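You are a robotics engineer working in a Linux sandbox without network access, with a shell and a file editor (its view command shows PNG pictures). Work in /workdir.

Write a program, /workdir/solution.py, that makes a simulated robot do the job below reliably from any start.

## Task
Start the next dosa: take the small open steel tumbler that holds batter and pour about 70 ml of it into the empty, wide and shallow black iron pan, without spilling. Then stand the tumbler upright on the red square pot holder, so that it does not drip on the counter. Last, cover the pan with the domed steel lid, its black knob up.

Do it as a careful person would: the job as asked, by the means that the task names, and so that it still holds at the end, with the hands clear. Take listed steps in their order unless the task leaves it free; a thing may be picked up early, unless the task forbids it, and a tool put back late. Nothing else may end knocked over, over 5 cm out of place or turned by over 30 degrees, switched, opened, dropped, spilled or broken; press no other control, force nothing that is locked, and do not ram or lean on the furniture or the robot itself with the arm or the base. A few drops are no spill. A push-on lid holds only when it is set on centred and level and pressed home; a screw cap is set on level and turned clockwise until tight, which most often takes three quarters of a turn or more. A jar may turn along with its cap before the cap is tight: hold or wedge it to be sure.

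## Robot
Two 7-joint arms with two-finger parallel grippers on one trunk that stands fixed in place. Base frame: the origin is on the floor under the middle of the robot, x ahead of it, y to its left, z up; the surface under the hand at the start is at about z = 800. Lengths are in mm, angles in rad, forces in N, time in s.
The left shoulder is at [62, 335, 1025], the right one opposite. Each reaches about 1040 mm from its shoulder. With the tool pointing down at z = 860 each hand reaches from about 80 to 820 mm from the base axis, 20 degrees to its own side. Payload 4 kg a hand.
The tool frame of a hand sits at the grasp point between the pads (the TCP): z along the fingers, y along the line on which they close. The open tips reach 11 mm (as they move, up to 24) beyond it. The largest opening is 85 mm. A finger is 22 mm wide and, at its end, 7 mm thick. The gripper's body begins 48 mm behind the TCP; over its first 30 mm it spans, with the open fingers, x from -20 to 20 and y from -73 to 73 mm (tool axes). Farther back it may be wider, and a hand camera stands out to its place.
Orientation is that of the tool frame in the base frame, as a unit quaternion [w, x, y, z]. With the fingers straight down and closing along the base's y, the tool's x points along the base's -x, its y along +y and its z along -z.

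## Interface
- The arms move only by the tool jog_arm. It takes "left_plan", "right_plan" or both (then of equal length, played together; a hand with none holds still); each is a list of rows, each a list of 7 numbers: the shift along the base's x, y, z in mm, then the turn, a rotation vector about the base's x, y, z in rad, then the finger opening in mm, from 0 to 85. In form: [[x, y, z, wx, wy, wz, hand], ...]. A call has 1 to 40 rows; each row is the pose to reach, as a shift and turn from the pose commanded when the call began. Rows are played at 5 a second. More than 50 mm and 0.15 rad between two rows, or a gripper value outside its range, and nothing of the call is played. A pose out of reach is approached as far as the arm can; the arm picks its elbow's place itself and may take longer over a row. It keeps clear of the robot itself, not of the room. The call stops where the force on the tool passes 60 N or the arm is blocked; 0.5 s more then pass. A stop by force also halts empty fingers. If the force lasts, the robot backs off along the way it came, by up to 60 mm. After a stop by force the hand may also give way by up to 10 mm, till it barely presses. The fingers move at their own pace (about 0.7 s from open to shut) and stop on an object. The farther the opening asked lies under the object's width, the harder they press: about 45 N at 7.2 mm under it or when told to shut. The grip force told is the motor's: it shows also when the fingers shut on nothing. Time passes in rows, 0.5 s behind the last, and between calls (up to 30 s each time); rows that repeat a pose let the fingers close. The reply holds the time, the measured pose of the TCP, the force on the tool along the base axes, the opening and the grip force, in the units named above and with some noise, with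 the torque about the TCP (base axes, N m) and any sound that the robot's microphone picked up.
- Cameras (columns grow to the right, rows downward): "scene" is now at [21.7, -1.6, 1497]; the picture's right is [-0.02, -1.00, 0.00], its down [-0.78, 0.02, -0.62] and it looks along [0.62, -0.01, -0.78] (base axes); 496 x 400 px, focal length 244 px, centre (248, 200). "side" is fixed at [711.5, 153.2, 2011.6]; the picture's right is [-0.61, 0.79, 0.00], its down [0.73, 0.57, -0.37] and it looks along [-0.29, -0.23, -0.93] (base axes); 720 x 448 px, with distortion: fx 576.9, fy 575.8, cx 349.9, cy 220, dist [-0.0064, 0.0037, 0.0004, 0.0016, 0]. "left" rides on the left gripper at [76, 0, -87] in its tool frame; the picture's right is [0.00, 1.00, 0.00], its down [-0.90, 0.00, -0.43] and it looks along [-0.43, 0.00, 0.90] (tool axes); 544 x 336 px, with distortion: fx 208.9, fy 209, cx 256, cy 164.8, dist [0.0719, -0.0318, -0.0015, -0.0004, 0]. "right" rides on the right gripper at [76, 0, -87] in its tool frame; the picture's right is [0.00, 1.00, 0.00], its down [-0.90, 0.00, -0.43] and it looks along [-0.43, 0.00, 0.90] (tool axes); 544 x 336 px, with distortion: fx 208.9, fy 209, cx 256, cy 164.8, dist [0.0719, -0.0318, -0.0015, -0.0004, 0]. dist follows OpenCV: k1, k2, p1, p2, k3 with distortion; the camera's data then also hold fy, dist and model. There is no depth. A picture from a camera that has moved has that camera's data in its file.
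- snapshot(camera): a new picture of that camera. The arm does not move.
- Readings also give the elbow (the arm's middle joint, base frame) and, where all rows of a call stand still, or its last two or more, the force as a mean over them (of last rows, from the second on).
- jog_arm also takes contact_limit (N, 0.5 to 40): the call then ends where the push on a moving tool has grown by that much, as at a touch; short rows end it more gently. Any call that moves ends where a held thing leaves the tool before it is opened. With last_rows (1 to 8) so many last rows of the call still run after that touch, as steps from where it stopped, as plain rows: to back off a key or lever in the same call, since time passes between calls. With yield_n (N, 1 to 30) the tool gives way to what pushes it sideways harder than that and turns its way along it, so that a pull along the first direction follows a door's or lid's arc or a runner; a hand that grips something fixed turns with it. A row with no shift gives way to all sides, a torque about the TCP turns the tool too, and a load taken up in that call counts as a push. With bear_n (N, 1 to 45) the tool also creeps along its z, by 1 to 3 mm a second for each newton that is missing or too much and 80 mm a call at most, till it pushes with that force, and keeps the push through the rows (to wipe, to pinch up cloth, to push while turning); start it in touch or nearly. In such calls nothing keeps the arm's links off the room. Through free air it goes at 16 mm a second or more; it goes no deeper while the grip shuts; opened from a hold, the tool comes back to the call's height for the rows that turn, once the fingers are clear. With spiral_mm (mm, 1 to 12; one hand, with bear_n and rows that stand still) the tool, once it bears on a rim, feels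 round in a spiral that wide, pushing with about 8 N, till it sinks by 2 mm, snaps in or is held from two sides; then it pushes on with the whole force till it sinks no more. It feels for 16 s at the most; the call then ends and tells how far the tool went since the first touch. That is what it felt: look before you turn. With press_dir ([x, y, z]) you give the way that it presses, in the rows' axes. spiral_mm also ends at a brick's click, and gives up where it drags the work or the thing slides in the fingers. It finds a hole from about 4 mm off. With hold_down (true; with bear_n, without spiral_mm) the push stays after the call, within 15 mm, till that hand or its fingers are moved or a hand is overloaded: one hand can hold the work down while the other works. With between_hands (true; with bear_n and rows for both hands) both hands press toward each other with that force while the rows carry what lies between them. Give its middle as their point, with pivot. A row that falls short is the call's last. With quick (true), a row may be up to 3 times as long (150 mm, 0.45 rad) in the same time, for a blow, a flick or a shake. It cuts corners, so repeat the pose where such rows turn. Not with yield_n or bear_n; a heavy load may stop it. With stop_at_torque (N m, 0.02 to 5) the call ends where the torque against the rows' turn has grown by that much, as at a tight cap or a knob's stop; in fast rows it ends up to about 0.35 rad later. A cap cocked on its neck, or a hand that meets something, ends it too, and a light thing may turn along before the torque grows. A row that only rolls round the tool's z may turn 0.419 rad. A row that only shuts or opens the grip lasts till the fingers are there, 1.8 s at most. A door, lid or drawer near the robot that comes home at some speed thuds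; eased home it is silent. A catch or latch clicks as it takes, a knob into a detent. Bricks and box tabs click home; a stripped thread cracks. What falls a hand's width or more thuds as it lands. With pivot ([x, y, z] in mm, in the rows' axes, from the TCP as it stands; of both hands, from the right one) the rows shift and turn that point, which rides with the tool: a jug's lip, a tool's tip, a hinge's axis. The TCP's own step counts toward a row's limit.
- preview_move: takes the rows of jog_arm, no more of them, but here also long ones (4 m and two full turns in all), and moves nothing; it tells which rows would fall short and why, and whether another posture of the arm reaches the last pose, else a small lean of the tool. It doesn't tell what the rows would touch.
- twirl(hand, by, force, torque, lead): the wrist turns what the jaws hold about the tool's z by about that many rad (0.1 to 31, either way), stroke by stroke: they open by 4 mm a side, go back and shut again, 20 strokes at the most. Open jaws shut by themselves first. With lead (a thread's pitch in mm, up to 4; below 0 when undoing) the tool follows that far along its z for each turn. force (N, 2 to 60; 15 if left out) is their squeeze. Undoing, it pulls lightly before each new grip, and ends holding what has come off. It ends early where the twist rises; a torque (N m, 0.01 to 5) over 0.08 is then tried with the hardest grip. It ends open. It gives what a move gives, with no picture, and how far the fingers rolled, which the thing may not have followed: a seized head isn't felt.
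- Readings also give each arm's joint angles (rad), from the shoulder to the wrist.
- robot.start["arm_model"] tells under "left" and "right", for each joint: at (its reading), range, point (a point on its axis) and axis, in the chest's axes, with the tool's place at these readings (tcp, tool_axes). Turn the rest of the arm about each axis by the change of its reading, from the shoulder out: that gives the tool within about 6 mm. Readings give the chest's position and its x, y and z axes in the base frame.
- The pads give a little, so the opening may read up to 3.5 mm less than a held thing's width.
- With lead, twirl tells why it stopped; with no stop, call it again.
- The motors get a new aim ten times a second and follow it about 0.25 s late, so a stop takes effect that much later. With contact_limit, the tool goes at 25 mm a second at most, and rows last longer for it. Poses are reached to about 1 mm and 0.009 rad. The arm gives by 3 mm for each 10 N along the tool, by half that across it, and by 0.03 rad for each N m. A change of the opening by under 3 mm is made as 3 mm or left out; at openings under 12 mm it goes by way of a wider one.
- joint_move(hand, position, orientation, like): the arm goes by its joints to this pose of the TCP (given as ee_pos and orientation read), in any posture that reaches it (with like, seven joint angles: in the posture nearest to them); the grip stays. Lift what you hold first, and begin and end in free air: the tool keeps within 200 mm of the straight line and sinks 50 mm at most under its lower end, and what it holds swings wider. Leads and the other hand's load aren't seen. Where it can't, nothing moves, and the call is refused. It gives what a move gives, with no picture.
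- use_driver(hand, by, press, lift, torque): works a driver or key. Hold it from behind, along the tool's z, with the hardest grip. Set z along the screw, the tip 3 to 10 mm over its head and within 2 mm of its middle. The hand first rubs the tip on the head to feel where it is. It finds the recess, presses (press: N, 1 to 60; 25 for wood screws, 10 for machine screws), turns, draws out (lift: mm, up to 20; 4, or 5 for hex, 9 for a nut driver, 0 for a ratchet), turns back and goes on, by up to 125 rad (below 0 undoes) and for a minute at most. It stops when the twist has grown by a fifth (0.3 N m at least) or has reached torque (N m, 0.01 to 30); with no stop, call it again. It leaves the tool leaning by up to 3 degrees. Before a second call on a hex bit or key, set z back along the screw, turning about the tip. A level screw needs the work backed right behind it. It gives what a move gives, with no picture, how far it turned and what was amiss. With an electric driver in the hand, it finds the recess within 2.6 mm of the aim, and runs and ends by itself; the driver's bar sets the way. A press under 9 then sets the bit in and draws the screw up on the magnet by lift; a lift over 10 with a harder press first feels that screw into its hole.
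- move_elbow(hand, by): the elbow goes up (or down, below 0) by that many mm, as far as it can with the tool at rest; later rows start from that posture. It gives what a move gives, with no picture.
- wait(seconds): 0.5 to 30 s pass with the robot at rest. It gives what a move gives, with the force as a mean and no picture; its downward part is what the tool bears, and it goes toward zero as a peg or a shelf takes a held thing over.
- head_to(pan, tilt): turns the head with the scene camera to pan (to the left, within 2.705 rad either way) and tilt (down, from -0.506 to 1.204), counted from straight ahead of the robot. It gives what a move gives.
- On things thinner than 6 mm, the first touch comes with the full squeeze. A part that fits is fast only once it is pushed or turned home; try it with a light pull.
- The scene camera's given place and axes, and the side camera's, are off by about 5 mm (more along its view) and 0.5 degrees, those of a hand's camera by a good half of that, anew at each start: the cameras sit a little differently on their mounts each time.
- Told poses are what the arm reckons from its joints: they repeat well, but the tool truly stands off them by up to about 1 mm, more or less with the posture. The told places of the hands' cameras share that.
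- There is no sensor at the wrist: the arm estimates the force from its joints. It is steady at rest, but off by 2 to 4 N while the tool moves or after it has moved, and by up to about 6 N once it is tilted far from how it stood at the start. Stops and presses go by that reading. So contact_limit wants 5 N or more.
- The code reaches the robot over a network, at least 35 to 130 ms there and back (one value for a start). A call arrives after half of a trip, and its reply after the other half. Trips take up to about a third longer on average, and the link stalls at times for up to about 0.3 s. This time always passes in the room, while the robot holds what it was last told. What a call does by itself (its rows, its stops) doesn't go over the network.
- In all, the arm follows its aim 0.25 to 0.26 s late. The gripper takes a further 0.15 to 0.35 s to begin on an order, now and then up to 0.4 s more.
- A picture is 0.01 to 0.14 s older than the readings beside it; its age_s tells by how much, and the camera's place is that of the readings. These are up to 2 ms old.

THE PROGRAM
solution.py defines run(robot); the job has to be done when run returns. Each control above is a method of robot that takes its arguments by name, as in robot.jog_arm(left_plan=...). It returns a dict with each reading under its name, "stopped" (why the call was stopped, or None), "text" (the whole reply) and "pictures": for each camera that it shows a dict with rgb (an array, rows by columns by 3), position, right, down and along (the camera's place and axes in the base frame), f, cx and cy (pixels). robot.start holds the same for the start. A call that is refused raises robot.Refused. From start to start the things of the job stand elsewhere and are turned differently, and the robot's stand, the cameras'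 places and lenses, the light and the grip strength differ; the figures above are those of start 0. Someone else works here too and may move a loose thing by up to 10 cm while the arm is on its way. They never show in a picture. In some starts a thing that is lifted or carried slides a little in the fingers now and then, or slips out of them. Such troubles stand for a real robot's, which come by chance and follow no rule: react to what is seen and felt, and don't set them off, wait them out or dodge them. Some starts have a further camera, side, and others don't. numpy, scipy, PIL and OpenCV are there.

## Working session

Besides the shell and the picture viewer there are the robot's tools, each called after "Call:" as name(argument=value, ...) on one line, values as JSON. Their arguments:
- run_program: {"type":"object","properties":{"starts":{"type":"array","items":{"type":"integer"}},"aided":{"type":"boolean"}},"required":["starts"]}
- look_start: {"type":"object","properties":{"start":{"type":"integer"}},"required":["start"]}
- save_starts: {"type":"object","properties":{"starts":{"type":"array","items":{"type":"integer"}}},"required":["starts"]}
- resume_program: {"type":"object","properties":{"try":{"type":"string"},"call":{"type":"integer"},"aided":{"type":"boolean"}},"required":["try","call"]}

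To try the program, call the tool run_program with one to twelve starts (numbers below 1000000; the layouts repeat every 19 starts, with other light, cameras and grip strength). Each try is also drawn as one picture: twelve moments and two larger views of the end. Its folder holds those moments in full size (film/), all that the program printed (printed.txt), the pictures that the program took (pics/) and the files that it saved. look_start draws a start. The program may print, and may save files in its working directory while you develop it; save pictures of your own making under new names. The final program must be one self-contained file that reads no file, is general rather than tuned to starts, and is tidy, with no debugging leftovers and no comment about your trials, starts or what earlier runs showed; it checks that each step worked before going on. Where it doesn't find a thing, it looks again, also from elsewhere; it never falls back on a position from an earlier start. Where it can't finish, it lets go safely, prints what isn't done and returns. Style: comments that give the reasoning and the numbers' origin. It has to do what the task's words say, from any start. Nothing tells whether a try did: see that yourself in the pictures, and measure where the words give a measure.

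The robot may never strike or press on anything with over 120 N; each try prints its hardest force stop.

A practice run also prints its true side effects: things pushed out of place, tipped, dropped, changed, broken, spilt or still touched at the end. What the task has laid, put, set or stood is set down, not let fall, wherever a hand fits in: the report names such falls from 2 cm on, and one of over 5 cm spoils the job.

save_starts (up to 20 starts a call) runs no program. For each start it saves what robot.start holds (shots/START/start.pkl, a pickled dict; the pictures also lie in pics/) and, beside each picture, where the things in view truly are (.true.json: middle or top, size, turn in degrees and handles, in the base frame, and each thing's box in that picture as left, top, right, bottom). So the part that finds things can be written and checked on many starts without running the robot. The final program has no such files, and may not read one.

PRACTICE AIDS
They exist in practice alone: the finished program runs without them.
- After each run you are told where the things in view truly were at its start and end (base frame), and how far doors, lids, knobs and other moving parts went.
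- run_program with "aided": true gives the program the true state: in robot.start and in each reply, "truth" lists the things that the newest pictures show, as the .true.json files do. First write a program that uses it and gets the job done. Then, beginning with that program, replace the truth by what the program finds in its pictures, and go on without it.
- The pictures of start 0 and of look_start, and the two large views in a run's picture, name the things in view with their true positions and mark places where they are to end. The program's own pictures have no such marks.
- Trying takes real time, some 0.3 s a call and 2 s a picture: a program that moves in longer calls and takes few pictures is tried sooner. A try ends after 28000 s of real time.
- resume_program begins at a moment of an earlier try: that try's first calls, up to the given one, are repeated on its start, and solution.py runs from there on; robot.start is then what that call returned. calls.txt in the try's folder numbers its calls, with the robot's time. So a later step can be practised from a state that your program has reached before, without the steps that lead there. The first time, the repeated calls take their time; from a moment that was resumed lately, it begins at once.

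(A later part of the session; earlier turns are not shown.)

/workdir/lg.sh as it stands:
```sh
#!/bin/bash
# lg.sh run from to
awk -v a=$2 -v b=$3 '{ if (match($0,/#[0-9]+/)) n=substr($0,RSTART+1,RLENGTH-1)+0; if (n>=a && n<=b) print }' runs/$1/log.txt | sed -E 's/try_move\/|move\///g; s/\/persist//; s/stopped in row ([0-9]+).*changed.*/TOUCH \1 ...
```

Call:
run_program(starts=[14,18,21,22,23,24], aided=true)

```text
start 14: the program ran to its end; ended at 233 s after 117 calls; force stops 0; side effects: none; picture: runs/017_start14/film.png
truly, at the start (base frame, mm): steel tumbler middle [255.0, 182.0, 848.0], turned -107.0 degrees; iron dosa pan middle [779.0, -79.0, 954.0], turned -101.0 degrees; pot holder middle [449.0, 251.0, 806.0], turned -96.0 degrees; steel pan lid middle [319.0, -98.0, 832.0], turned -84.0 degrees; right burner knob middle [588.0, -75.0, 881.0], turned to 0.0 degrees (shut 0.0, open 170.0); dinner plate middle [650.0, 128.0, 922.0], turned -90.0 degrees; ragi dosa middle [651.0, 131.0, 916.0], its own corners [[620.0, 221.0, 917.0], [557.0, 120.0, 911.0], [661.0, 37.0, 914.0], [745.0, 132.0, 916.0]], 100% lying open; oil spoon middle [565.0, -300.0, 807.0], turned 82.0 degrees
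truly, at the end (base frame, mm): steel tumbler middle [440.0, 258.0, 858.0], turned -136.0 degrees; iron dosa pan middle [779.0, -79.0, 954.0], turned -101.0 degrees; pot holder middle [449.0, 251.0, 806.0], turned -96.0 degrees; steel pan lid middle [780.0, -80.0, 993.0], turned -18.0 degrees; lid middle [690.0, -495.0, 1079.0], turned 180.0 degrees
truly, parts that move: right burner knob turns from 0 (shut) to 170 (open) degrees: 0 at the start, 0 to 0 on the way, 0 at the end; middle burner knob turns from 0 (shut) to 170 (open) degrees: 0 at the start, 0 to 0 on the way, 0 at the end; left burner knob turns from 0 (shut) to 170 (open) degrees: 0 at the start, 0 to 0 on the way, 0 at the end; left pot cupboard door turns from 0 (shut) to 108 (open) degrees: 0 at the start, 0 to 0 on the way, 0 at the end
Poured about 70 ml.
Done: the batter is poured, the tumbler stands on the pot holder and the pan is covered.

start 18: the program ran to its end; ended at 222 s after 118 calls; force stops 0; side effects: none; picture: runs/017_start18/film.png
truly, at the start (base frame, mm): steel tumbler middle [381.0, 135.0, 848.0], turned 179.0 degrees; iron dosa pan middle [779.0, -29.0, 954.0], turned -101.0 degrees; pot holder middle [294.0, 296.0, 806.0], turned 10.0 degrees; steel pan lid middle [296.0, -257.0, 832.0], turned -8.0 degrees; right burner knob middle [588.0, -25.0, 881.0], turned to 0.0 degrees (shut 0.0, open 170.0); dinner plate middle [650.0, 178.0, 922.0], turned -90.0 degrees; ragi dosa middle [651.0, 181.0, 916.0], its own corners [[620.0, 271.0, 917.0], [558.0, 170.0, 911.0], [661.0, 87.0, 914.0], [745.0, 182.0, 916.0]], 100% lying open; oil spoon middle [565.0, -250.0, 807.0], turned 82.0 degrees; tongs middle [515.0, -325.0, 815.0], turned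 -87.0 degrees
truly, at the end (base frame, mm): steel tumbler middle [303.0, 281.0, 858.0], turned -179.0 degrees; iron dosa pan middle [779.0, -29.0, 954.0], turned -101.0 degrees; pot holder middle [294.0, 296.0, 806.0], turned 10.0 degrees; steel pan lid middle [779.0, -30.0, 993.0], turned 54.0 degrees
truly, parts that move: right burner knob turns from 0 (shut) to 170 (open) degrees: 0 at the start, 0 to 0 on the way, 0 at the end; middle burner knob turns from 0 (shut) to 170 (open) degrees: 0 at the start, 0 to 0 on the way, 0 at the end; left burner knob turns from 0 (shut) to 170 (open) degrees: 0 at the start, 0 to 0 on the way, 0 at the end; left pot cupboard door turns from 0 (shut) to 108 (open) degrees: 0 at the start, 0 to 0 on the way, 0 at the end; right pot cupboard door turns from 0 (shut) to 108 (open) degrees: 0 at the start, 0 to 0 on the way, 0 at the end
Poured about 70 ml.
Done: the batter is poured, the tumbler stands on the pot holder and the pan is covered.

start 21: the program ran to its end; ended at 229 s after 114 calls; force stops 0; side effects: none; picture: runs/017_start21/film.png
truly, at the start (base frame, mm): steel tumbler middle [323.0, -60.0, 848.0], turned -1.0 degrees; iron dosa pan middle [779.0, -129.0, 954.0], turned -101.0 degrees; pot holder middle [351.0, 310.0, 806.0], turned 30.0 degrees; steel pan lid middle [291.0, -309.0, 832.0], turned -90.0 degrees; dinner plate middle [650.0, 78.0, 922.0], turned -90.0 degrees; ragi dosa middle [651.0, 81.0, 916.0], its own corners [[620.0, 171.0, 917.0], [557.0, 70.0, 911.0], [661.0, -13.0, 914.0], [745.0, 82.0, 916.0]], 100% lying open; right burner knob middle [588.0, -125.0, 881.0], turned to 0.0 degrees (shut 0.0, open 170.0); tongs middle [515.0, -425.0, 815.0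], turned -87.0 degrees; oil spoon middle [565.0, -350.0, 807.0], turned 82.0 degrees; left burner knob middle [588.0, 333.0, 881.0], turned to 0.0 degrees (shut 0.0, open 170.0); lid middle [721.0, -413.0, 940.0], turned -72.0 degrees; paprika jar middle [690.0, -545.0, 1045.0], turned 180.0 degrees; wooden spatula middle [686.0, -344.0, 869.0], turned -178.0 degrees
truly, at the end (base frame, mm): steel tumbler middle [365.0, 298.0, 858.0], turned -26.0 degrees; iron dosa pan middle [779.0, -129.0, 954.0], turned -101.0 degrees; pot holder middle [351.0, 310.0, 806.0], turned 30.0 degrees; steel pan lid middle [780.0, -129.0, 993.0], turned -44.0 degrees; lid middle [690.0, -545.0, 1079.0], turned 180.0 degrees; paprika jar middle [690.0, -545.0, 1045.0], turned 180.0 degrees
truly, parts that move: right burner knob turns from 0 (shut) to 170 (open) degrees: 0 at the start, 0 to 0 on the way, 0 at the end; left burner knob turns from 0 (shut) to 170 (open) degrees: 0 at the start, 0 to 0 on the way, 0 at the end; middle burner knob turns from 0 (shut) to 170 (open) degrees: 0 at the start, 0 to 0 on the way, 0 at the end; left pot cupboard door turns from 0 (shut) to 108 (open) degrees: 0 at the start, 0 to 0 on the way, 0 at the end; right pot cupboard door turns from 0 (shut) to 108 (open) degrees: 0 at the start, 0 to 0 on the way, 0 at the end
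MOVED #15 steel tumbler [323.0, -60.0, 848.0] [319.0, -60.0, 848.0]
Poured about 70 ml.
Done: the batter is poured, the tumbler stands on the pot holder and the pan is covered.

start 22: the program ran to its end; ended at 223 s after 118 calls; force stops 0; side effects: none; picture: runs/017_start22/film.png
truly, at the start (base frame, mm): steel tumbler middle [486.0, 77.0, 848.0], turned 151.0 degrees; iron dosa pan middle [829.0, -79.0, 954.0], turned -101.0 degrees; pot holder middle [455.0, 282.0, 806.0], turned -40.0 degrees; steel pan lid middle [400.0, -253.0, 832.0], turned 1.0 degrees; middle burner knob middle [638.0, 157.0, 881.0], turned to 0.0 degrees (shut 0.0, open 170.0); dinner plate middle [700.0, 128.0, 922.0], turned -90.0 degrees; ragi dosa middle [701.0, 130.0, 916.0], its own corners [[670.0, 221.0, 917.0], [607.0, 120.0, 911.0], [711.0, 37.0, 914.0], [795.0, 132.0, 916.0]], 100% lying open; right burner knob middle [638.0, -75.0, 881.0], turned to 0.0 degrees (shut 0.0, open 170.0)
truly, at the end (base frame, mm): steel tumbler middle [443.0, 284.0, 858.0], turned 135.0 degrees; iron dosa pan middle [829.0, -79.0, 954.0], turned -101.0 degrees; pot holder middle [455.0, 282.0, 806.0], turned -40.0 degrees; steel pan lid middle [829.0, -79.0, 993.0], turned 50.0 degrees
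truly, parts that move: middle burner knob turns from 0 (shut) to 170 (open) degrees: 0 at the start, 0 to 0 on the way, 0 at the end; right burner knob turns from 0 (shut) to 170 (open) degrees: 0 at the start, 0 to 0 on the way, 0 at the end; left burner knob turns from 0 (shut) to 170 (open) degrees: 0 at the start, 0 to 0 on the way, 0 at the end; right pot cupboard door turns from 0 (shut) to 108 (open) degrees: 0 at the start, 0 to 0 on the way, 0 at the end
Poured about 70 ml.
Done: the batter is poured, the tumbler stands on the pot holder and the pan is covered.

start 23: the program ran to its end; ended at 304 s after 150 calls; force stops 0; side effects: none; picture: runs/017_start23/film.png
truly, at the start (base frame, mm): steel tumbler middle [416.0, -30.0, 848.0], turned -70.0 degrees; iron dosa pan middle [779.0, -79.0, 954.0], turned -101.0 degrees; pot holder middle [399.0, 425.0, 806.0], turned -121.0 degrees; steel pan lid middle [349.0, -290.0, 832.0], turned 179.0 degrees; right burner knob middle [588.0, -75.0, 881.0], turned to 0.0 degrees (shut 0.0, open 170.0); dinner plate middle [650.0, 128.0, 922.0], turned -90.0 degrees; ragi dosa middle [651.0, 131.0, 916.0], its own corners [[620.0, 221.0, 917.0], [557.0, 120.0, 911.0], [661.0, 37.0, 914.0], [745.0, 132.0, 916.0]], 100% lying open
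truly, at the end (base frame, mm): steel tumbler middle [397.0, 420.0, 859.0], turned -88.0 degrees; iron dosa pan middle [779.0, -79.0, 954.0], turned -101.0 degrees; pot holder middle [399.0, 423.0, 806.0], turned -121.0 degrees; steel pan lid middle [780.0, -80.0, 993.0], turned -147.0 degrees; lid middle [690.0, -495.0, 1079.0], turned 180.0 degrees
truly, parts that move: right burner knob turns from 0 (shut) to 170 (open) degrees: 0 at the start, 0 to 0 on the way, 0 at the end; middle burner knob turns from 0 (shut) to 170 (open) degrees: 0 at the start, 0 to 0 on the way, 0 at the end; left pot cupboard door turns from 0 (shut) to 108 (open) degrees: 0 at the start, 0 to 0 on the way, 0 at the end; left burner knob turns from 0 (shut) to 170 (open) degrees: 0 at the start, 0 to 0 on the way, 0 at the end; right pot cupboard door turns from 0 (shut) to 108 (open) degrees: 0 at the start, 0 to 0 on the way, 0 at the end
Poured about 70 ml.
EVENT #99 stopped in row 6 (left hand): the held thing left the tool; the commanded pose is now the measured one []
Trying again, since the lid slipped out of the fingers.
EVENT #115 stopped in row 15 (left hand): the held thing left the tool; the commanded pose is now the measured one ['heard: thud']
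Trying again, since the lid slipped out of the fingers.
Done: the batter is poured, the tumbler stands on the pot holder and the pan is covered.

start 24: the program ran to its end; ended at 224 s after 118 calls; force stops 0; side effects: none; picture: runs/017_start24/film.png
truly, at the start (base frame, mm): steel tumbler middle [454.0, 161.0, 848.0], turned 112.0 degrees; iron dosa pan middle [829.0, -29.0, 954.0], turned -101.0 degrees; pot holder middle [396.0, 472.0, 806.0], turned -82.0 degrees; steel pan lid middle [344.0, -69.0, 832.0], turned 175.0 degrees; right burner knob middle [638.0, -25.0, 881.0], turned to 0.0 degrees (shut 0.0, open 170.0); dinner plate middle [700.0, 178.0, 922.0], turned -90.0 degrees; left burner knob middle [638.0, 433.0, 881.0], turned to 0.0 degrees (shut 0.0, open 170.0); ragi dosa middle [701.0, 180.0, 916.0], its own corners [[670.0, 271.0, 917.0], [608.0, 170.0, 911.0], [711.0, 87.0, 914.0], [795.0, 182.0, 916.0]], 100% lying open
truly, at the end (base frame, mm): steel tumbler middle [381.0, 470.0, 858.0], turned 98.0 degrees; iron dosa pan middle [829.0, -29.0, 954.0], turned -101.0 degrees; pot holder middle [396.0, 471.0, 806.0], turned -82.0 degrees; steel pan lid middle [830.0, -30.0, 993.0], turned -112.0 degrees
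truly, parts that move: right burner knob turns from 0 (shut) to 170 (open) degrees: 0 at the start, 0 to 0 on the way, 0 at the end; left burner knob turns from 0 (shut) to 170 (open) degrees: 0 at the start, 0 to 0 on the way, 0 at the end; middle burner knob turns from 0 (shut) to 170 (open) degrees: 0 at the start, 0 to 0 on the way, 0 at the end; left pot cupboard door turns from 0 (shut) to 108 (open) degrees: 0 at the start, 0 to 0 on the way, 0 at the end
Poured about 70 ml.
Done: the batter is poured, the tumbler stands on the pot holder and the pan is covered.
```

```bash
cd /workdir; ./lg.sh 017_start23 92 150; echo; ./lg.sh 017_start14 95 112 | grep -E "held|true in|lower|miss"; echo;  ./lg.sh 017_start18 95 114 | grep -E "held|true in|lower|miss"
```

```text
#93 t177 l follow/close_in/grasp [ 323 -238  907]  gap 85.2  
find steel pan lid [-0.7 -3.2 -2.9]
#95 t180 l follow/close_in/grasp [ 344 -282  857]  gap 85.2  
find steel pan lid [-0.5 -2.9 -3.2]
#97 t182 l grip/grasp/take_lid/cover_pan [ 344 -282  858]  gap 33.2  
#98 true in hand [-17.2  -0.1  21.4] tilt 0
find steel pan lid [-0.8 -3.  -3.3]
#99 t184 l follow/carry/rise [ 344 -282  904]  gap 0.0 stopped in row 6 (left hand): the held thing left the tool; the commanded pose is now the measured one 
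EVENT #99 stopped in row 6 (left hand): the held thing left the tool; the commanded pose is now the measured one []
Trying again, since the lid slipped out of the fingers.
#100 t186 l grip/rise/run [ 344 -282  904]  gap 85.2  
#101 t188 l follow/rise [ 344 -282 1111]  gap 85.2  
#102 t193 l go_to/locate/take_lid/cover_pan [ 502  242 1215]  gap 85.2  
#103 t198 l go_to/locate/take_lid/cover_pan [ 344  618 1315]  gap 85.2  
find steel pan lid [ 6.7 -2.4  5.6]
#106 t206 l go_to/close_in/grasp/take_lid [ 502  242 1215]  gap 85.2  
#107 t210 l close_in/grasp/take_lid/cover_pan [ 303 -183  998]  gap 85.2  
find steel pan lid [-0.4 -2.4 -2.4]
#109 t214 l follow/close_in/grasp [ 322 -239  906]  gap 85.2  
find steel pan lid [-0.8 -2.5 -3.2]
#111 t217 l follow/close_in/grasp [ 342 -282  858]  gap 85.2  
find steel pan lid [-0.6 -2.7 -3.4]
#113 t219 l grip/grasp/take_lid/cover_pan [ 342 -282  858]  gap 33.2  
#114 true in hand [-17.6   0.8  22.2] tilt 0
find steel pan lid [ 0.  -2.8 -3.5]
#115 t222 l follow/carry/rise [ 343 -283 1055]  gap 0.0 stopped in row 15 (left hand): the held thing left the tool; the commanded pose is now the measured one ['heard: t
EVENT #115 stopped in row 15 (left hand): the held thing left the tool; the commanded pose is now the measured one ['heard: thud']
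Trying again, since the lid slipped out of the fingers.
#116 t224 l grip/rise/run [ 343 -282 1056]  gap 85.2  
#117 t226 l follow/rise [ 344 -282 1109]  gap 85.2  
#118 t231 l go_to/locate/take_lid/cover_pan [ 502  241 1214]  gap 85.2  
#119 t237 l go_to/locate/take_lid/cover_pan [ 345  618 1314]  gap 85.2  
find steel pan lid [ 7.3 -2.7  5.5]
#122 t244 l go_to/close_in/grasp/take_lid [ 502  242 1215]  gap 85.2  
#123 t249 l close_in/grasp/take_lid/cover_pan [ 298 -186  997]  gap 85.2  
find steel pan lid [ 0.4 -2.7 -2.5]
#125 t252 l follow/close_in/grasp [ 319 -242  907]  gap 85.2  
find steel pan lid [ 0.1 -2.9 -3.1]
#127 t255 l follow/close_in/grasp [ 337 -286  858]  gap 85.2  
find steel pan lid [-0.2 -3.  -3.3]
#129 t258 l grip/grasp/take_lid/cover_pan [ 336 -286  858]  gap 33.2  
#130 true in hand [-17.3   0.6  21.3] tilt 0
find steel pan lid [-0.3 -3.3 -3.4]
#131 t262 l follow/carry/rise [ 336 -286 1066]  gap 33.2  
#132 true in hand [-17.4   0.5  21.5] tilt 0
held [-44.6   2.1  41.1] [-0.1 -0. ] share 0.58 rim z 1006.5
#133 t264 l follow/carry/rise [ 336 -286 1066]  gap 33.2  
#134 true in hand [-17.4   0.6  22.2] tilt 0
held [-44.9   2.3  40.8] [-0.1 -0. ] share 0.58 rim z 1006.9
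#135 t269 l follow/carry/look_at [ 510   88 1097]  gap 33.2  
#136 true in hand [-17.1  -0.5  21.5] tilt 0
find iron dosa pan [ 1.  -5.3 -6.4]
#137 true in hand [-18.   -0.5  22. ] tilt 0
held [-45.3   2.8  41. ] [-0.1 -0. ] share 0.61 rim z 1036.8
#138 t274 l follow/carry/cover_pan [ 770  -76 1067]  gap 33.2  
#139 true in hand [-17.2   0.3  21.8] tilt 0
held [-45.3   2.   40.5] [-0.1 -0. ] share 0.67 rim z 1007.3
#140 t276 l follow/carry/set_down [ 770  -76 1049]  gap 33.2  
#141 t281 l lower/_l/set_down/cover_pan [ 771  -75 1018]  gap 33.2 TOUCH 25
lower 38.0 went 30.4 True
#142 true in hand [-16.9  -0.3  21.6] tilt 1
held [-45.    1.9  40.3] [-0.1 -0. ] share 0.60 rim z 959.4
#143 t283 l grip/release/set_down/cover_pan [ 770  -76 1018]  gap 53.2  
#144 t285 l follow/release/set_down [ 728  -52 1067]  gap 53.2  
#145 t288 l follow/release/set_down [ 675  -21 1158]  gap 85.2  
find steel pan lid [ 0.5 -2.5 -1.8]
lid miss [ 0.6 -0.8  2. ] share 0.68 true [array([ 1., -1., 39.])] [1]
#147 t298 l go_to/tumbler_still_stands/clear_hands [ 503  241 1215]  gap 85.2  
#148 t303 l go_to/tumbler_still_stands/clear_hands [ 344  618 1315]  gap 85.2  
find pot holder [-2.7 -1.5 -0.5]
find steel tumbler [ 7.9 -4.7  0. ]
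find pot holder [-2.4 -1.9 -0.5]
Done: the batter is poured, the tumbler stands on the pot holder and the pan is covered.

#97 true in hand [-19.3  -0.3  20.3] tilt 0
#99 true in hand [-23.9  -0.6  21. ] tilt 2
held [-49.8  -1.7  41.1] [0.3 1.9] share 0.58 rim z 1002.4
#101 true in hand [-23.4  -0.9  20.2] tilt 0
held [-49.8  -1.9  41. ] [0.3 1.9] share 0.61 rim z 1006.7
#103 true in hand [-24.1  -0.3  20.4] tilt 1
#104 true in hand [-23.7   0.2  21.1] tilt 1
held [-50.1  -1.1  41.1] [0.3 1.9] share 0.56 rim z 1037.2
#106 true in hand [-23.7  -0.4  21.1] tilt 0
held [-50.1  -2.5  40.5] [0.3 1.9] share 0.62 rim z 1006.4
#108 t210 l lower/_l/set_down/cover_pan [ 775  -77 1024]  gap 33.6 TOUCH 25
lower 38.0 went 30.0 True
#109 true in hand [-24.   -0.6  20.7] tilt 1
held [-49.9  -2.4  40.2] [0.3 1.9] share 0.57 rim z 960.7
lid miss [ 0.2 -0.9  3.5] share 0.74 true [array([ 1., -1., 39.])] [1]

#98 true in hand [-16.8  -0.3  22.7] tilt 0
#100 true in hand [-17.4  -0.4  22.6] tilt 0
held [-43.7  -1.7  39.2] [0.1 0. ] share 0.59 rim z 1006.9
#102 true in hand [-17.5  -0.5  22.8] tilt 0
held [-43.7  -1.9  39.3] [0.1 0. ] share 0.57 rim z 1007.0
#104 true in hand [-17.   -0.3  23. ] tilt 0
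#105 true in hand [-17.2   0.5  22.6] tilt 0
held [-43.6  -1.   39.7] [0.1 0. ] share 0.55 rim z 1036.6
#107 true in hand [-24.7  -3.3  24.7] tilt 7
held [-51.3  -8.7  40.9] [0.8 7.4] share 0.62 rim z 999.8
#109 t204 l lower/_l/set_down/cover_pan [ 772  -24 1026]  gap 33.2 TOUCH 24
lower 38.0 went 30.4 True
#110 true in hand [-24.7  -3.1  23.8] tilt 0
held [-51.3  -8.7  40.5] [0.8 7.4] share 0.60 rim z 961.2
lid miss [-1.1  0.1  4.5] share 0.75 true [array([ 0., -1., 39.])] [0]
```

View /workdir/runs/017_start23/film.png

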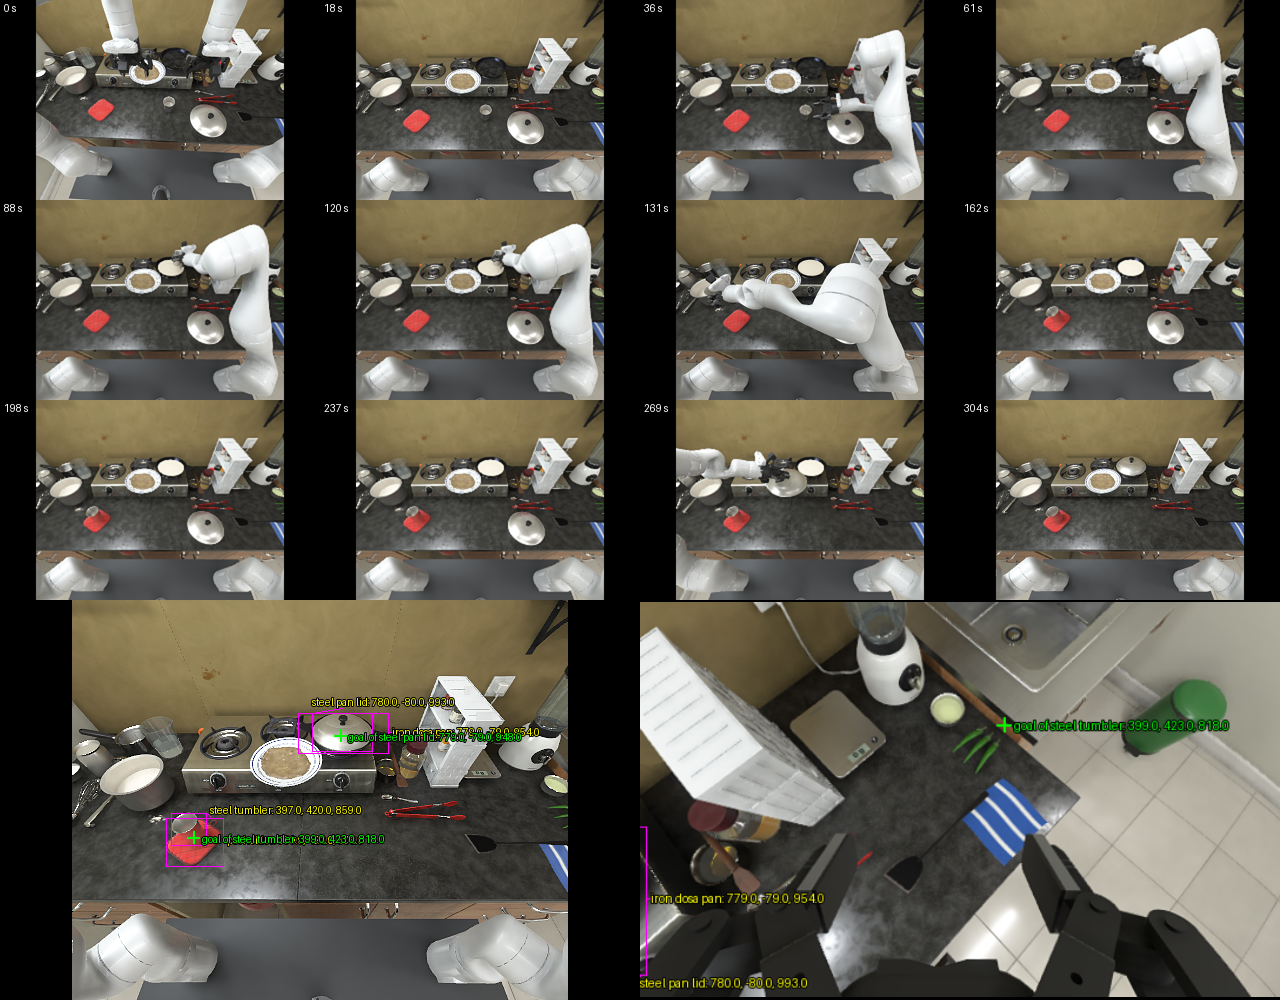

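Call:
run_program(starts=[25,26,27,28,29,30,31,32,33,34,35,36], aided=true)

```text
start 25: the program ran to its end; ended at 227 s after 116 calls; force stops 0; side effects: none; picture: runs/018_start25/film.png
truly, at the start (base frame, mm): steel tumbler middle [354.0, -15.0, 848.0], turned -4.0 degrees; iron dosa pan middle [829.0, -79.0, 954.0], turned -101.0 degrees; pot holder middle [329.0, 291.0, 806.0], turned 2.0 degrees; steel pan lid middle [348.0, -304.0, 832.0], turned -8.0 degrees; middle burner knob middle [638.0, 157.0, 881.0], turned to 0.0 degrees (shut 0.0, open 170.0); dinner plate middle [700.0, 128.0, 922.0], turned -90.0 degrees; ragi dosa middle [701.0, 130.0, 916.0], its own corners [[670.0, 221.0, 917.0], [607.0, 120.0, 911.0], [711.0, 37.0, 914.0], [795.0, 132.0, 916.0]], 100% lying open; right burner knob middle [638.0, -75.0, 881.0], turned to 0.0 degrees (shut 0.0, open 170.0)
truly, at the end (base frame, mm): steel tumbler middle [323.0, 284.0, 858.0], turned -16.0 degrees; iron dosa pan middle [829.0, -79.0, 954.0], turned -101.0 degrees; pot holder middle [329.0, 291.0, 806.0], turned 2.0 degrees; steel pan lid middle [829.0, -78.0, 993.0], turned 31.0 degrees
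truly, parts that move: middle burner knob turns from 0 (shut) to 170 (open) degrees: 0 at the start, 0 to 0 on the way, 0 at the end; right burner knob turns from 0 (shut) to 170 (open) degrees: 0 at the start, 0 to 0 on the way, 0 at the end; left pot cupboard door turns from 0 (shut) to 108 (open) degrees: 0 at the start, 0 to 0 on the way, 0 at the end; left burner knob turns from 0 (shut) to 170 (open) degrees: 0 at the start, 0 to 0 on the way, 0 at the end; right pot cupboard door turns from 0 (shut) to 108 (open) degrees: 0 at the start, 0 to 0 on the way, 0 at the end
Poured about 70 ml.
Done: the batter is poured, the tumbler stands on the pot holder and the pan is covered.

start 26: the program ran to its end; ended at 230 s after 118 calls; force stops 0; side effects: none; picture: runs/018_start26/film.png
truly, at the start (base frame, mm): steel tumbler middle [333.0, 92.0, 848.0], turned -2.0 degrees; iron dosa pan middle [779.0, -129.0, 954.0], turned -101.0 degrees; pot holder middle [426.0, 302.0, 806.0], turned -88.0 degrees; steel pan lid middle [335.0, -320.0, 832.0], turned -95.0 degrees; right burner knob middle [588.0, -125.0, 881.0], turned to 0.0 degrees (shut 0.0, open 170.0); dinner plate middle [650.0, 78.0, 922.0], turned -90.0 degrees; ragi dosa middle [651.0, 81.0, 916.0], its own corners [[620.0, 171.0, 917.0], [557.0, 70.0, 911.0], [661.0, -13.0, 914.0], [745.0, 82.0, 916.0]], 100% lying open; left burner knob middle [588.0, 333.0, 881.0], turned to 0.0 degrees (shut 0.0, open 170.0)
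truly, at the end (base frame, mm): steel tumbler middle [421.0, 301.0, 858.0], turned -40.0 degrees; iron dosa pan middle [779.0, -129.0, 954.0], turned -101.0 degrees; pot holder middle [426.0, 301.0, 806.0], turned -88.0 degrees; steel pan lid middle [780.0, -130.0, 993.0], turned -61.0 degrees; lid middle [690.0, -545.0, 1079.0], turned 180.0 degrees; paprika jar middle [690.0, -545.0, 1045.0], turned 180.0 degrees
truly, parts that move: right burner knob turns from 0 (shut) to 170 (open) degrees: 0 at the start, 0 to 0 on the way, 0 at the end; left burner knob turns from 0 (shut) to 170 (open) degrees: 0 at the start, 0 to 0 on the way, 0 at the end; middle burner knob turns from 0 (shut) to 170 (open) degrees: 0 at the start, 0 to 0 on the way, 0 at the end; right pot cupboard door turns from 0 (shut) to 108 (open) degrees: 0 at the start, 0 to 0 on the way, 0 at the end
Poured about 70 ml.
MOVED #97 steel pan lid [335.0, -320.0, 832.0] [339.0, -319.0, 832.0]
Done: the batter is poured, the tumbler stands on the pot holder and the pan is covered.

start 27: the program ran to its end; ended at 298 s after 150 calls; force stops 0; side effects: none; picture: runs/018_start27/film.png
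truly, at the start (base frame, mm): steel tumbler middle [380.0, 20.0, 848.0], turned -139.0 degrees; iron dosa pan middle [829.0, -129.0, 954.0], turned -101.0 degrees; pot holder middle [463.0, 373.0, 806.0], turned 141.0 degrees; steel pan lid middle [364.0, -360.0, 832.0], turned 159.0 degrees; right burner knob middle [638.0, -125.0, 881.0], turned to 0.0 degrees (shut 0.0, open 170.0); dinner plate middle [700.0, 78.0, 922.0], turned -90.0 degrees; ragi dosa middle [701.0, 80.0, 916.0], its own corners [[670.0, 171.0, 917.0], [607.0, 70.0, 911.0], [711.0, -13.0, 914.0], [795.0, 82.0, 916.0]], 100% lying open
truly, at the end (base frame, mm): steel tumbler middle [472.0, 388.0, 858.0], turned -171.0 degrees; iron dosa pan middle [829.0, -129.0, 954.0], turned -101.0 degrees; pot holder middle [463.0, 373.0, 806.0], turned 141.0 degrees; steel pan lid middle [829.0, -130.0, 993.0], turned -167.0 degrees
truly, parts that move: right burner knob turns from 0 (shut) to 170 (open) degrees: 0 at the start, 0 to 0 on the way, 0 at the end; middle burner knob turns from 0 (shut) to 170 (open) degrees: 0 at the start, 0 to 0 on the way, 0 at the end; left burner knob turns from 0 (shut) to 170 (open) degrees: 0 at the start, 0 to 0 on the way, 0 at the end; left pot cupboard door turns from 0 (shut) to 108 (open) degrees: 0 at the start, 0 to 0 on the way, 0 at the end; right pot cupboard door turns from 0 (shut) to 108 (open) degrees: 0 at the start, 0 to 0 on the way, 0 at the end
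Poured about 70 ml.
EVENT #99 stopped in row 8 (left hand): the held thing left the tool; the commanded pose is now the measured one []
Trying again, since the lid slipped out of the fingers.
EVENT #115 stopped in row 6 (left hand): the held thing left the tool; the commanded pose is now the measured one []
Trying again, since the lid slipped out of the fingers.
Done: the batter is poured, the tumbler stands on the pot holder and the pan is covered.

start 28: the program ran to its end; ended at 222 s after 118 calls; force stops 0; side effects: none; picture: runs/018_start28/film.png
truly, at the start (base frame, mm): steel tumbler middle [346.0, -61.0, 848.0], turned 20.0 degrees; iron dosa pan middle [829.0, -79.0, 954.0], turned -101.0 degrees; pot holder middle [352.0, 203.0, 806.0], turned 175.0 degrees; steel pan lid middle [356.0, -272.0, 832.0], turned -175.0 degrees; middle burner knob middle [638.0, 157.0, 881.0], turned to 0.0 degrees (shut 0.0, open 170.0); dinner plate middle [700.0, 128.0, 922.0], turned -90.0 degrees; ragi dosa middle [701.0, 130.0, 916.0], its own corners [[670.0, 221.0, 917.0], [607.0, 120.0, 911.0], [711.0, 37.0, 914.0], [795.0, 132.0, 916.0]], 100% lying open
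truly, at the end (base frame, mm): steel tumbler middle [352.0, 223.0, 858.0], turned 9.0 degrees; iron dosa pan middle [829.0, -79.0, 954.0], turned -101.0 degrees; pot holder middle [352.0, 202.0, 806.0], turned 175.0 degrees; steel pan lid middle [828.0, -78.0, 993.0], turned -125.0 degrees
truly, parts that move: middle burner knob turns from 0 (shut) to 170 (open) degrees: 0 at the start, 0 to 0 on the way, 0 at the end; right burner knob turns from 0 (shut) to 170 (open) degrees: 0 at the start, 0 to 0 on the way, 0 at the end; left pot cupboard door turns from 0 (shut) to 108 (open) degrees: 0 at the start, 0 to 0 on the way, 0 at the end; left burner knob turns from 0 (shut) to 170 (open) degrees: 0 at the start, 0 to 0 on the way, 0 at the end; right pot cupboard door turns from 0 (shut) to 108 (open) degrees: 0 at the start, 0 to 0 on the way, 0 at the end
Poured about 70 ml.
MOVED #97 steel pan lid [356.0, -272.0, 832.0] [349.0, -274.0, 832.0]
Done: the batter is poured, the tumbler stands on the pot holder and the pan is covered.

start 29: the program ran to its end; ended at 231 s after 118 calls; force stops 0; side effects: none; picture: runs/018_start29/film.png
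truly, at the start (base frame, mm): steel tumbler middle [236.0, 47.0, 848.0], turned -164.0 degrees; iron dosa pan middle [779.0, -79.0, 954.0], turned -101.0 degrees; pot holder middle [316.0, 372.0, 806.0], turned -5.0 degrees; steel pan lid middle [336.0, -154.0, 832.0], turned -82.0 degrees; right burner knob middle [588.0, -75.0, 881.0], turned to 0.0 degrees (shut 0.0, open 170.0); dinner plate middle [650.0, 128.0, 922.0], turned -90.0 degrees; ragi dosa middle [651.0, 131.0, 916.0], its own corners [[620.0, 221.0, 917.0], [557.0, 120.0, 911.0], [661.0, 37.0, 914.0], [745.0, 132.0, 916.0]], 100% lying open
truly, at the end (base frame, mm): steel tumbler middle [324.0, 355.0, 858.0], turned 150.0 degrees; iron dosa pan middle [779.0, -79.0, 954.0], turned -101.0 degrees; pot holder middle [316.0, 372.0, 806.0], turned -5.0 degrees; steel pan lid middle [781.0, -81.0, 993.0], turned -17.0 degrees; lid middle [690.0, -495.0, 1079.0], turned 180.0 degrees
truly, parts that move: right burner knob turns from 0 (shut) to 170 (open) degrees: 0 at the start, 0 to 0 on the way, 0 at the end; middle burner knob turns from 0 (shut) to 170 (open) degrees: 0 at the start, 0 to 0 on the way, 0 at the end; left pot cupboard door turns from 0 (shut) to 108 (open) degrees: 0 at the start, 0 to 0 on the way, 0 at the end; left burner knob turns from 0 (shut) to 170 (open) degrees: 0 at the start, 0 to 0 on the way, 0 at the end
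Poured about 71 ml.
MOVED #97 steel pan lid [336.0, -154.0, 832.0] [339.0, -155.0, 832.0]
Done: the batter is poured, the tumbler stands on the pot holder and the pan is covered.

start 30: the program ran to its end; ended at 230 s after 118 calls; force stops 0; side effects: none; picture: runs/018_start30/film.png
truly, at the start (base frame, mm): steel tumbler middle [299.0, 33.0, 848.0], turned -141.0 degrees; iron dosa pan middle [779.0, -79.0, 954.0], turned -101.0 degrees; pot holder middle [432.0, 445.0, 806.0], turned 150.0 degrees; steel pan lid middle [342.0, -221.0, 832.0], turned -92.0 degrees; right burner knob middle [588.0, -74.0, 881.0], turned to 0.0 degrees (shut 0.0, open 170.0); dinner plate middle [649.0, 128.0, 922.0], turned -90.0 degrees; ragi dosa middle [651.0, 131.0, 916.0], its own corners [[620.0, 221.0, 917.0], [557.0, 120.0, 911.0], [661.0, 37.0, 914.0], [745.0, 132.0, 916.0]], 100% lying open
truly, at the end (base frame, mm): steel tumbler middle [430.0, 452.0, 859.0], turned 169.0 degrees; iron dosa pan middle [779.0, -79.0, 954.0], turned -101.0 degrees; pot holder middle [432.0, 445.0, 806.0], turned 150.0 degrees; steel pan lid middle [778.0, -80.0, 993.0], turned -32.0 degrees; lid middle [690.0, -495.0, 1079.0], turned 180.0 degrees
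truly, parts that move: right burner knob turns from 0 (shut) to 170 (open) degrees: 0 at the start, 0 to 0 on the way, 0 at the end; middle burner knob turns from 0 (shut) to 170 (open) degrees: 0 at the start, 0 to 0 on the way, 0 at the end; left pot cupboard door turns from 0 (shut) to 108 (open) degrees: 0 at the start, 0 to 0 on the way, 0 at the end; left burner knob turns from 0 (shut) to 170 (open) degrees: 0 at the start, 0 to 0 on the way, 0 at the end; right pot cupboard door turns from 0 (shut) to 108 (open) degrees: 0 at the start, 0 to 0 on the way, 0 at the end
Poured about 70 ml.
Done: the batter is poured, the tumbler stands on the pot holder and the pan is covered.

start 31: the program ran to its end; ended at 241 s after 118 calls; force stops 0; side effects: none; picture: runs/018_start31/film.png
truly, at the start (base frame, mm): steel tumbler middle [284.0, 94.0, 848.0], turned -159.0 degrees; iron dosa pan middle [779.0, -29.0, 954.0], turned -101.0 degrees; pot holder middle [346.0, 288.0, 806.0], turned -18.0 degrees; steel pan lid middle [346.0, -107.0, 832.0], turned 178.0 degrees; right burner knob middle [588.0, -25.0, 881.0], turned to 0.0 degrees (shut 0.0, open 170.0); dinner plate middle [650.0, 178.0, 922.0], turned -90.0 degrees; ragi dosa middle [651.0, 181.0, 916.0], its own corners [[620.0, 271.0, 917.0], [558.0, 170.0, 911.0], [661.0, 87.0, 914.0], [745.0, 182.0, 916.0]], 100% lying open; oil spoon middle [565.0, -250.0, 807.0], turned 82.0 degrees
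truly, at the end (base frame, mm): steel tumbler middle [346.0, 284.0, 859.0], turned -176.0 degrees; iron dosa pan middle [779.0, -29.0, 954.0], turned -101.0 degrees; pot holder middle [346.0, 287.0, 806.0], turned -18.0 degrees; steel pan lid middle [781.0, -31.0, 993.0], turned -112.0 degrees; lid middle [690.0, -445.0, 1079.0], turned 180.0 degrees
truly, parts that move: right burner knob turns from 0 (shut) to 170 (open) degrees: 0 at the start, 0 to 0 on the way, 0 at the end; middle burner knob turns from 0 (shut) to 170 (open) degrees: 0 at the start, 0 to 0 on the way, 0 at the end; left pot cupboard door turns from 0 (shut) to 108 (open) degrees: 0 at the start, 0 to 0 on the way, 0 at the end; left burner knob turns from 0 (shut) to 170 (open) degrees: 0 at the start, 0 to 0 on the way, 0 at the end
Poured about 70 ml.
Done: the batter is poured, the tumbler stands on the pot holder and the pan is covered.

start 32: the program ran to its end; ended at 305 s after 151 calls; force stops 0; side effects: none; picture: runs/018_start32/film.png
truly, at the start (base frame, mm): steel tumbler middle [280.0, 201.0, 848.0], turned -127.0 degrees; iron dosa pan middle [779.0, -79.0, 954.0], turned -101.0 degrees; pot holder middle [361.0, 373.0, 806.0], turned -4.0 degrees; steel pan lid middle [321.0, -197.0, 832.0], turned 16.0 degrees; dinner plate middle [650.0, 128.0, 922.0], turned -90.0 degrees; ragi dosa middle [651.0, 131.0, 916.0], its own corners [[620.0, 221.0, 917.0], [557.0, 120.0, 911.0], [661.0, 37.0, 914.0], [745.0, 132.0, 916.0]], 100% lying open; right burner knob middle [588.0, -75.0, 881.0], turned to 0.0 degrees (shut 0.0, open 170.0); left burner knob middle [588.0, 383.0, 881.0], turned to 0.0 degrees (shut 0.0, open 170.0)
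truly, at the end (base frame, mm): steel tumbler middle [366.0, 367.0, 859.0], turned -163.0 degrees; iron dosa pan middle [779.0, -79.0, 954.0], turned -101.0 degrees; pot holder middle [361.0, 373.0, 806.0], turned -4.0 degrees; steel pan lid middle [779.0, -80.0, 993.0], turned 87.0 degrees; lid middle [690.0, -495.0, 1079.0], turned 180.0 degrees
truly, parts that move: right burner knob turns from 0 (shut) to 170 (open) degrees: 0 at the start, 0 to 0 on the way, 0 at the end; left burner knob turns from 0 (shut) to 170 (open) degrees: 0 at the start, 0 to 0 on the way, 0 at the end; middle burner knob turns from 0 (shut) to 170 (open) degrees: 0 at the start, 0 to 0 on the way, 0 at the end; left pot cupboard door turns from 0 (shut) to 108 (open) degrees: 0 at the start, 0 to 0 on the way, 0 at the end; right pot cupboard door turns from 0 (shut) to 108 (open) degrees: 0 at the start, 0 to 0 on the way, 0 at the end
#99 stopped in row 7 (left hand): the held thing left the tool; the commanded pose is now the measured one []
Trying again, since the lid slipped out of the fingers.
Trying again, since it found no way there; nothing moved.
EVENT #115 stopped in row 13 (left hand): the held thing left the tool; the commanded pose is now the measured one ['heard: thud']
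Trying again, since the lid slipped out of the fingers.
Done: the batter is poured, the tumbler stands on the pot holder and the pan is covered.

start 33: the program ran to its end; ended at 236 s after 116 calls; force stops 0; side effects: none; picture: runs/018_start33/film.png
truly, at the start (base frame, mm): steel tumbler middle [255.0, 182.0, 848.0], turned -107.0 degrees; iron dosa pan middle [779.0, -79.0, 954.0], turned -101.0 degrees; pot holder middle [449.0, 251.0, 806.0], turned -96.0 degrees; steel pan lid middle [319.0, -98.0, 832.0], turned -84.0 degrees; right burner knob middle [588.0, -75.0, 881.0], turned to 0.0 degrees (shut 0.0, open 170.0); dinner plate middle [650.0, 128.0, 922.0], turned -90.0 degrees; ragi dosa middle [651.0, 131.0, 916.0], its own corners [[620.0, 221.0, 917.0], [557.0, 120.0, 911.0], [661.0, 37.0, 914.0], [745.0, 132.0, 916.0]], 100% lying open; left burner knob middle [588.0, 383.0, 881.0], turned to 0.0 degrees (shut 0.0, open 170.0)
truly, at the end (base frame, mm): steel tumbler middle [443.0, 255.0, 858.0], turned -144.0 degrees; iron dosa pan middle [779.0, -79.0, 954.0], turned -101.0 degrees; pot holder middle [449.0, 250.0, 806.0], turned -96.0 degrees; steel pan lid middle [780.0, -80.0, 993.0], turned -15.0 degrees; lid middle [690.0, -495.0, 1079.0], turned 180.0 degrees
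truly, parts that move: right burner knob turns from 0 (shut) to 170 (open) degrees: 0 at the start, 0 to 0 on the way, 0 at the end; left burner knob turns from 0 (shut) to 170 (open) degrees: 0 at the start, 0 to 0 on the way, 0 at the end; middle burner knob turns from 0 (shut) to 170 (open) degrees: 0 at the start, 0 to 0 on the way, 0 at the end; left pot cupboard door turns from 0 (shut) to 108 (open) degrees: 0 at the start, 0 to 0 on the way, 0 at the end
Poured about 70 ml.
Done: the batter is poured, the tumbler stands on the pot holder and the pan is covered.

start 34: the program ran to its end; ended at 437 s after 222 calls; force stops 0; side effects: none; picture: runs/018_start34/film.png
truly, at the start (base frame, mm): steel tumbler middle [350.0, 107.0, 848.0], turned 154.0 degrees; iron dosa pan middle [779.0, -79.0, 954.0], turned -101.0 degrees; pot holder middle [447.0, 381.0, 806.0], turned 85.0 degrees; steel pan lid middle [307.0, -167.0, 832.0], turned 70.0 degrees; right burner knob middle [588.0, -75.0, 881.0], turned to 0.0 degrees (shut 0.0, open 170.0); dinner plate middle [650.0, 128.0, 922.0], turned -90.0 degrees; ragi dosa middle [651.0, 131.0, 916.0], its own corners [[620.0, 221.0, 917.0], [557.0, 120.0, 911.0], [661.0, 37.0, 914.0], [745.0, 132.0, 916.0]], 100% lying open; left burner knob middle [588.0, 383.0, 881.0], turned to 0.0 degrees (shut 0.0, open 170.0)
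truly, at the end (base frame, mm): steel tumbler middle [463.0, 373.0, 858.0], turned 112.0 degrees; iron dosa pan middle [779.0, -79.0, 954.0], turned -101.0 degrees; pot holder middle [447.0, 381.0, 806.0], turned 85.0 degrees; steel pan lid middle [783.0, -81.0, 993.0], turned 140.0 degrees; lid middle [690.0, -495.0, 1079.0], turned 180.0 degrees
truly, parts that move: right burner knob turns from 0 (shut) to 170 (open) degrees: 0 at the start, 0 to 0 on the way, 0 at the end; left burner knob turns from 0 (shut) to 170 (open) degrees: 0 at the start, 0 to 0 on the way, 0 at the end; middle burner knob turns from 0 (shut) to 170 (open) degrees: 0 at the start, 0 to 0 on the way, 0 at the end; left pot cupboard door turns from 0 (shut) to 108 (open) degrees: 0 at the start, 0 to 0 on the way, 0 at the end
the tumbler had ridden up in the fingers and needs a new grip.
Trying again, since the tumbler had ridden up in the fingers and needs a new grip.
Poured about 70 ml.
MOVED #185 steel pan lid [307.0, -167.0, 832.0] [310.0, -168.0, 832.0]
EVENT #187 stopped in row 11 (left hand): the held thing left the tool; the commanded pose is now the measured one []
Trying again, since the lid slipped out of the fingers.
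Done: the batter is poured, the tumbler stands on the pot holder and the pan is covered.

start 35: the program ran to its end; ended at 307 s after 161 calls; force stops 0; side effects: none; picture: runs/018_start35/film.png
truly, at the start (base frame, mm): steel tumbler middle [288.0, -7.0, 848.0], turned -43.0 degrees; iron dosa pan middle [779.0, -79.0, 954.0], turned -101.0 degrees; pot holder middle [453.0, 326.0, 806.0], turned -40.0 degrees; steel pan lid middle [299.0, -358.0, 832.0], turned -93.0 degrees; dinner plate middle [650.0, 128.0, 922.0], turned -90.0 degrees; ragi dosa middle [651.0, 131.0, 916.0], its own corners [[620.0, 221.0, 917.0], [557.0, 120.0, 911.0], [661.0, 37.0, 914.0], [745.0, 132.0, 916.0]], 100% lying open; right burner knob middle [588.0, -75.0, 881.0], turned to 0.0 degrees (shut 0.0, open 170.0)
truly, at the end (base frame, mm): steel tumbler middle [437.0, 310.0, 858.0], turned -94.0 degrees; iron dosa pan middle [779.0, -79.0, 954.0], turned -101.0 degrees; pot holder middle [452.0, 326.0, 806.0], turned -40.0 degrees; steel pan lid middle [781.0, -79.0, 993.0], turned -55.0 degrees; lid middle [690.0, -495.0, 1079.0], turned 180.0 degrees
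truly, parts that move: right burner knob turns from 0 (shut) to 170 (open) degrees: 0 at the start, 0 to 0 on the way, 0 at the end; middle burner knob turns from 0 (shut) to 170 (open) degrees: 0 at the start, 0 to 0 on the way, 0 at the end; left pot cupboard door turns from 0 (shut) to 108 (open) degrees: 0 at the start, 0 to 0 on the way, 0 at the end; left burner knob turns from 0 (shut) to 170 (open) degrees: 0 at the start, 0 to 0 on the way, 0 at the end; right pot cupboard door turns from 0 (shut) to 108 (open) degrees: 0 at the start, 0 to 0 on the way, 0 at the end
Trying again, since the tumbler had ridden up in the fingers and needs a new grip.
Poured about 72 ml.
Done: the batter is poured, the tumbler stands on the pot holder and the pan is covered.

start 36: the program ran to its end; ended at 227 s after 118 calls; force stops 0; side effects: none; picture: runs/018_start36/film.png
truly, at the start (base frame, mm): steel tumbler middle [237.0, 169.0, 848.0], turned 51.0 degrees; iron dosa pan middle [779.0, -79.0, 954.0], turned -101.0 degrees; pot holder middle [398.0, 359.0, 806.0], turned -61.0 degrees; steel pan lid middle [399.0, -74.0, 832.0], turned -83.0 degrees; dinner plate middle [650.0, 128.0, 922.0], turned -90.0 degrees; ragi dosa middle [651.0, 131.0, 916.0], its own corners [[620.0, 221.0, 917.0], [557.0, 120.0, 911.0], [661.0, 37.0, 914.0], [745.0, 132.0, 916.0]], 100% lying open; right burner knob middle [588.0, -75.0, 881.0], turned to 0.0 degrees (shut 0.0, open 170.0); left burner knob middle [588.0, 383.0, 881.0], turned to 0.0 degrees (shut 0.0, open 170.0)
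truly, at the end (base frame, mm): steel tumbler middle [396.0, 367.0, 858.0], turned 11.0 degrees; iron dosa pan middle [779.0, -79.0, 954.0], turned -101.0 degrees; pot holder middle [398.0, 358.0, 806.0], turned -61.0 degrees; steel pan lid middle [781.0, -80.0, 993.0], turned -26.0 degrees; lid middle [690.0, -495.0, 1079.0], turned 180.0 degrees
truly, parts that move: right burner knob turns from 0 (shut) to 170 (open) degrees: 0 at the start, 0 to 0 on the way, 0 at the end; left burner knob turns from 0 (shut) to 170 (open) degrees: 0 at the start, 0 to 0 on the way, 0 at the end; middle burner knob turns from 0 (shut) to 170 (open) degrees: 0 at the start, 0 to 0 on the way, 0 at the end; left pot cupboard door turns from 0 (shut) to 108 (open) degrees: 0 at the start, 0 to 0 on the way, 0 at the end
Poured about 71 ml.
Done: the batter is poured, the tumbler stands on the pot holder and the pan is covered.
```

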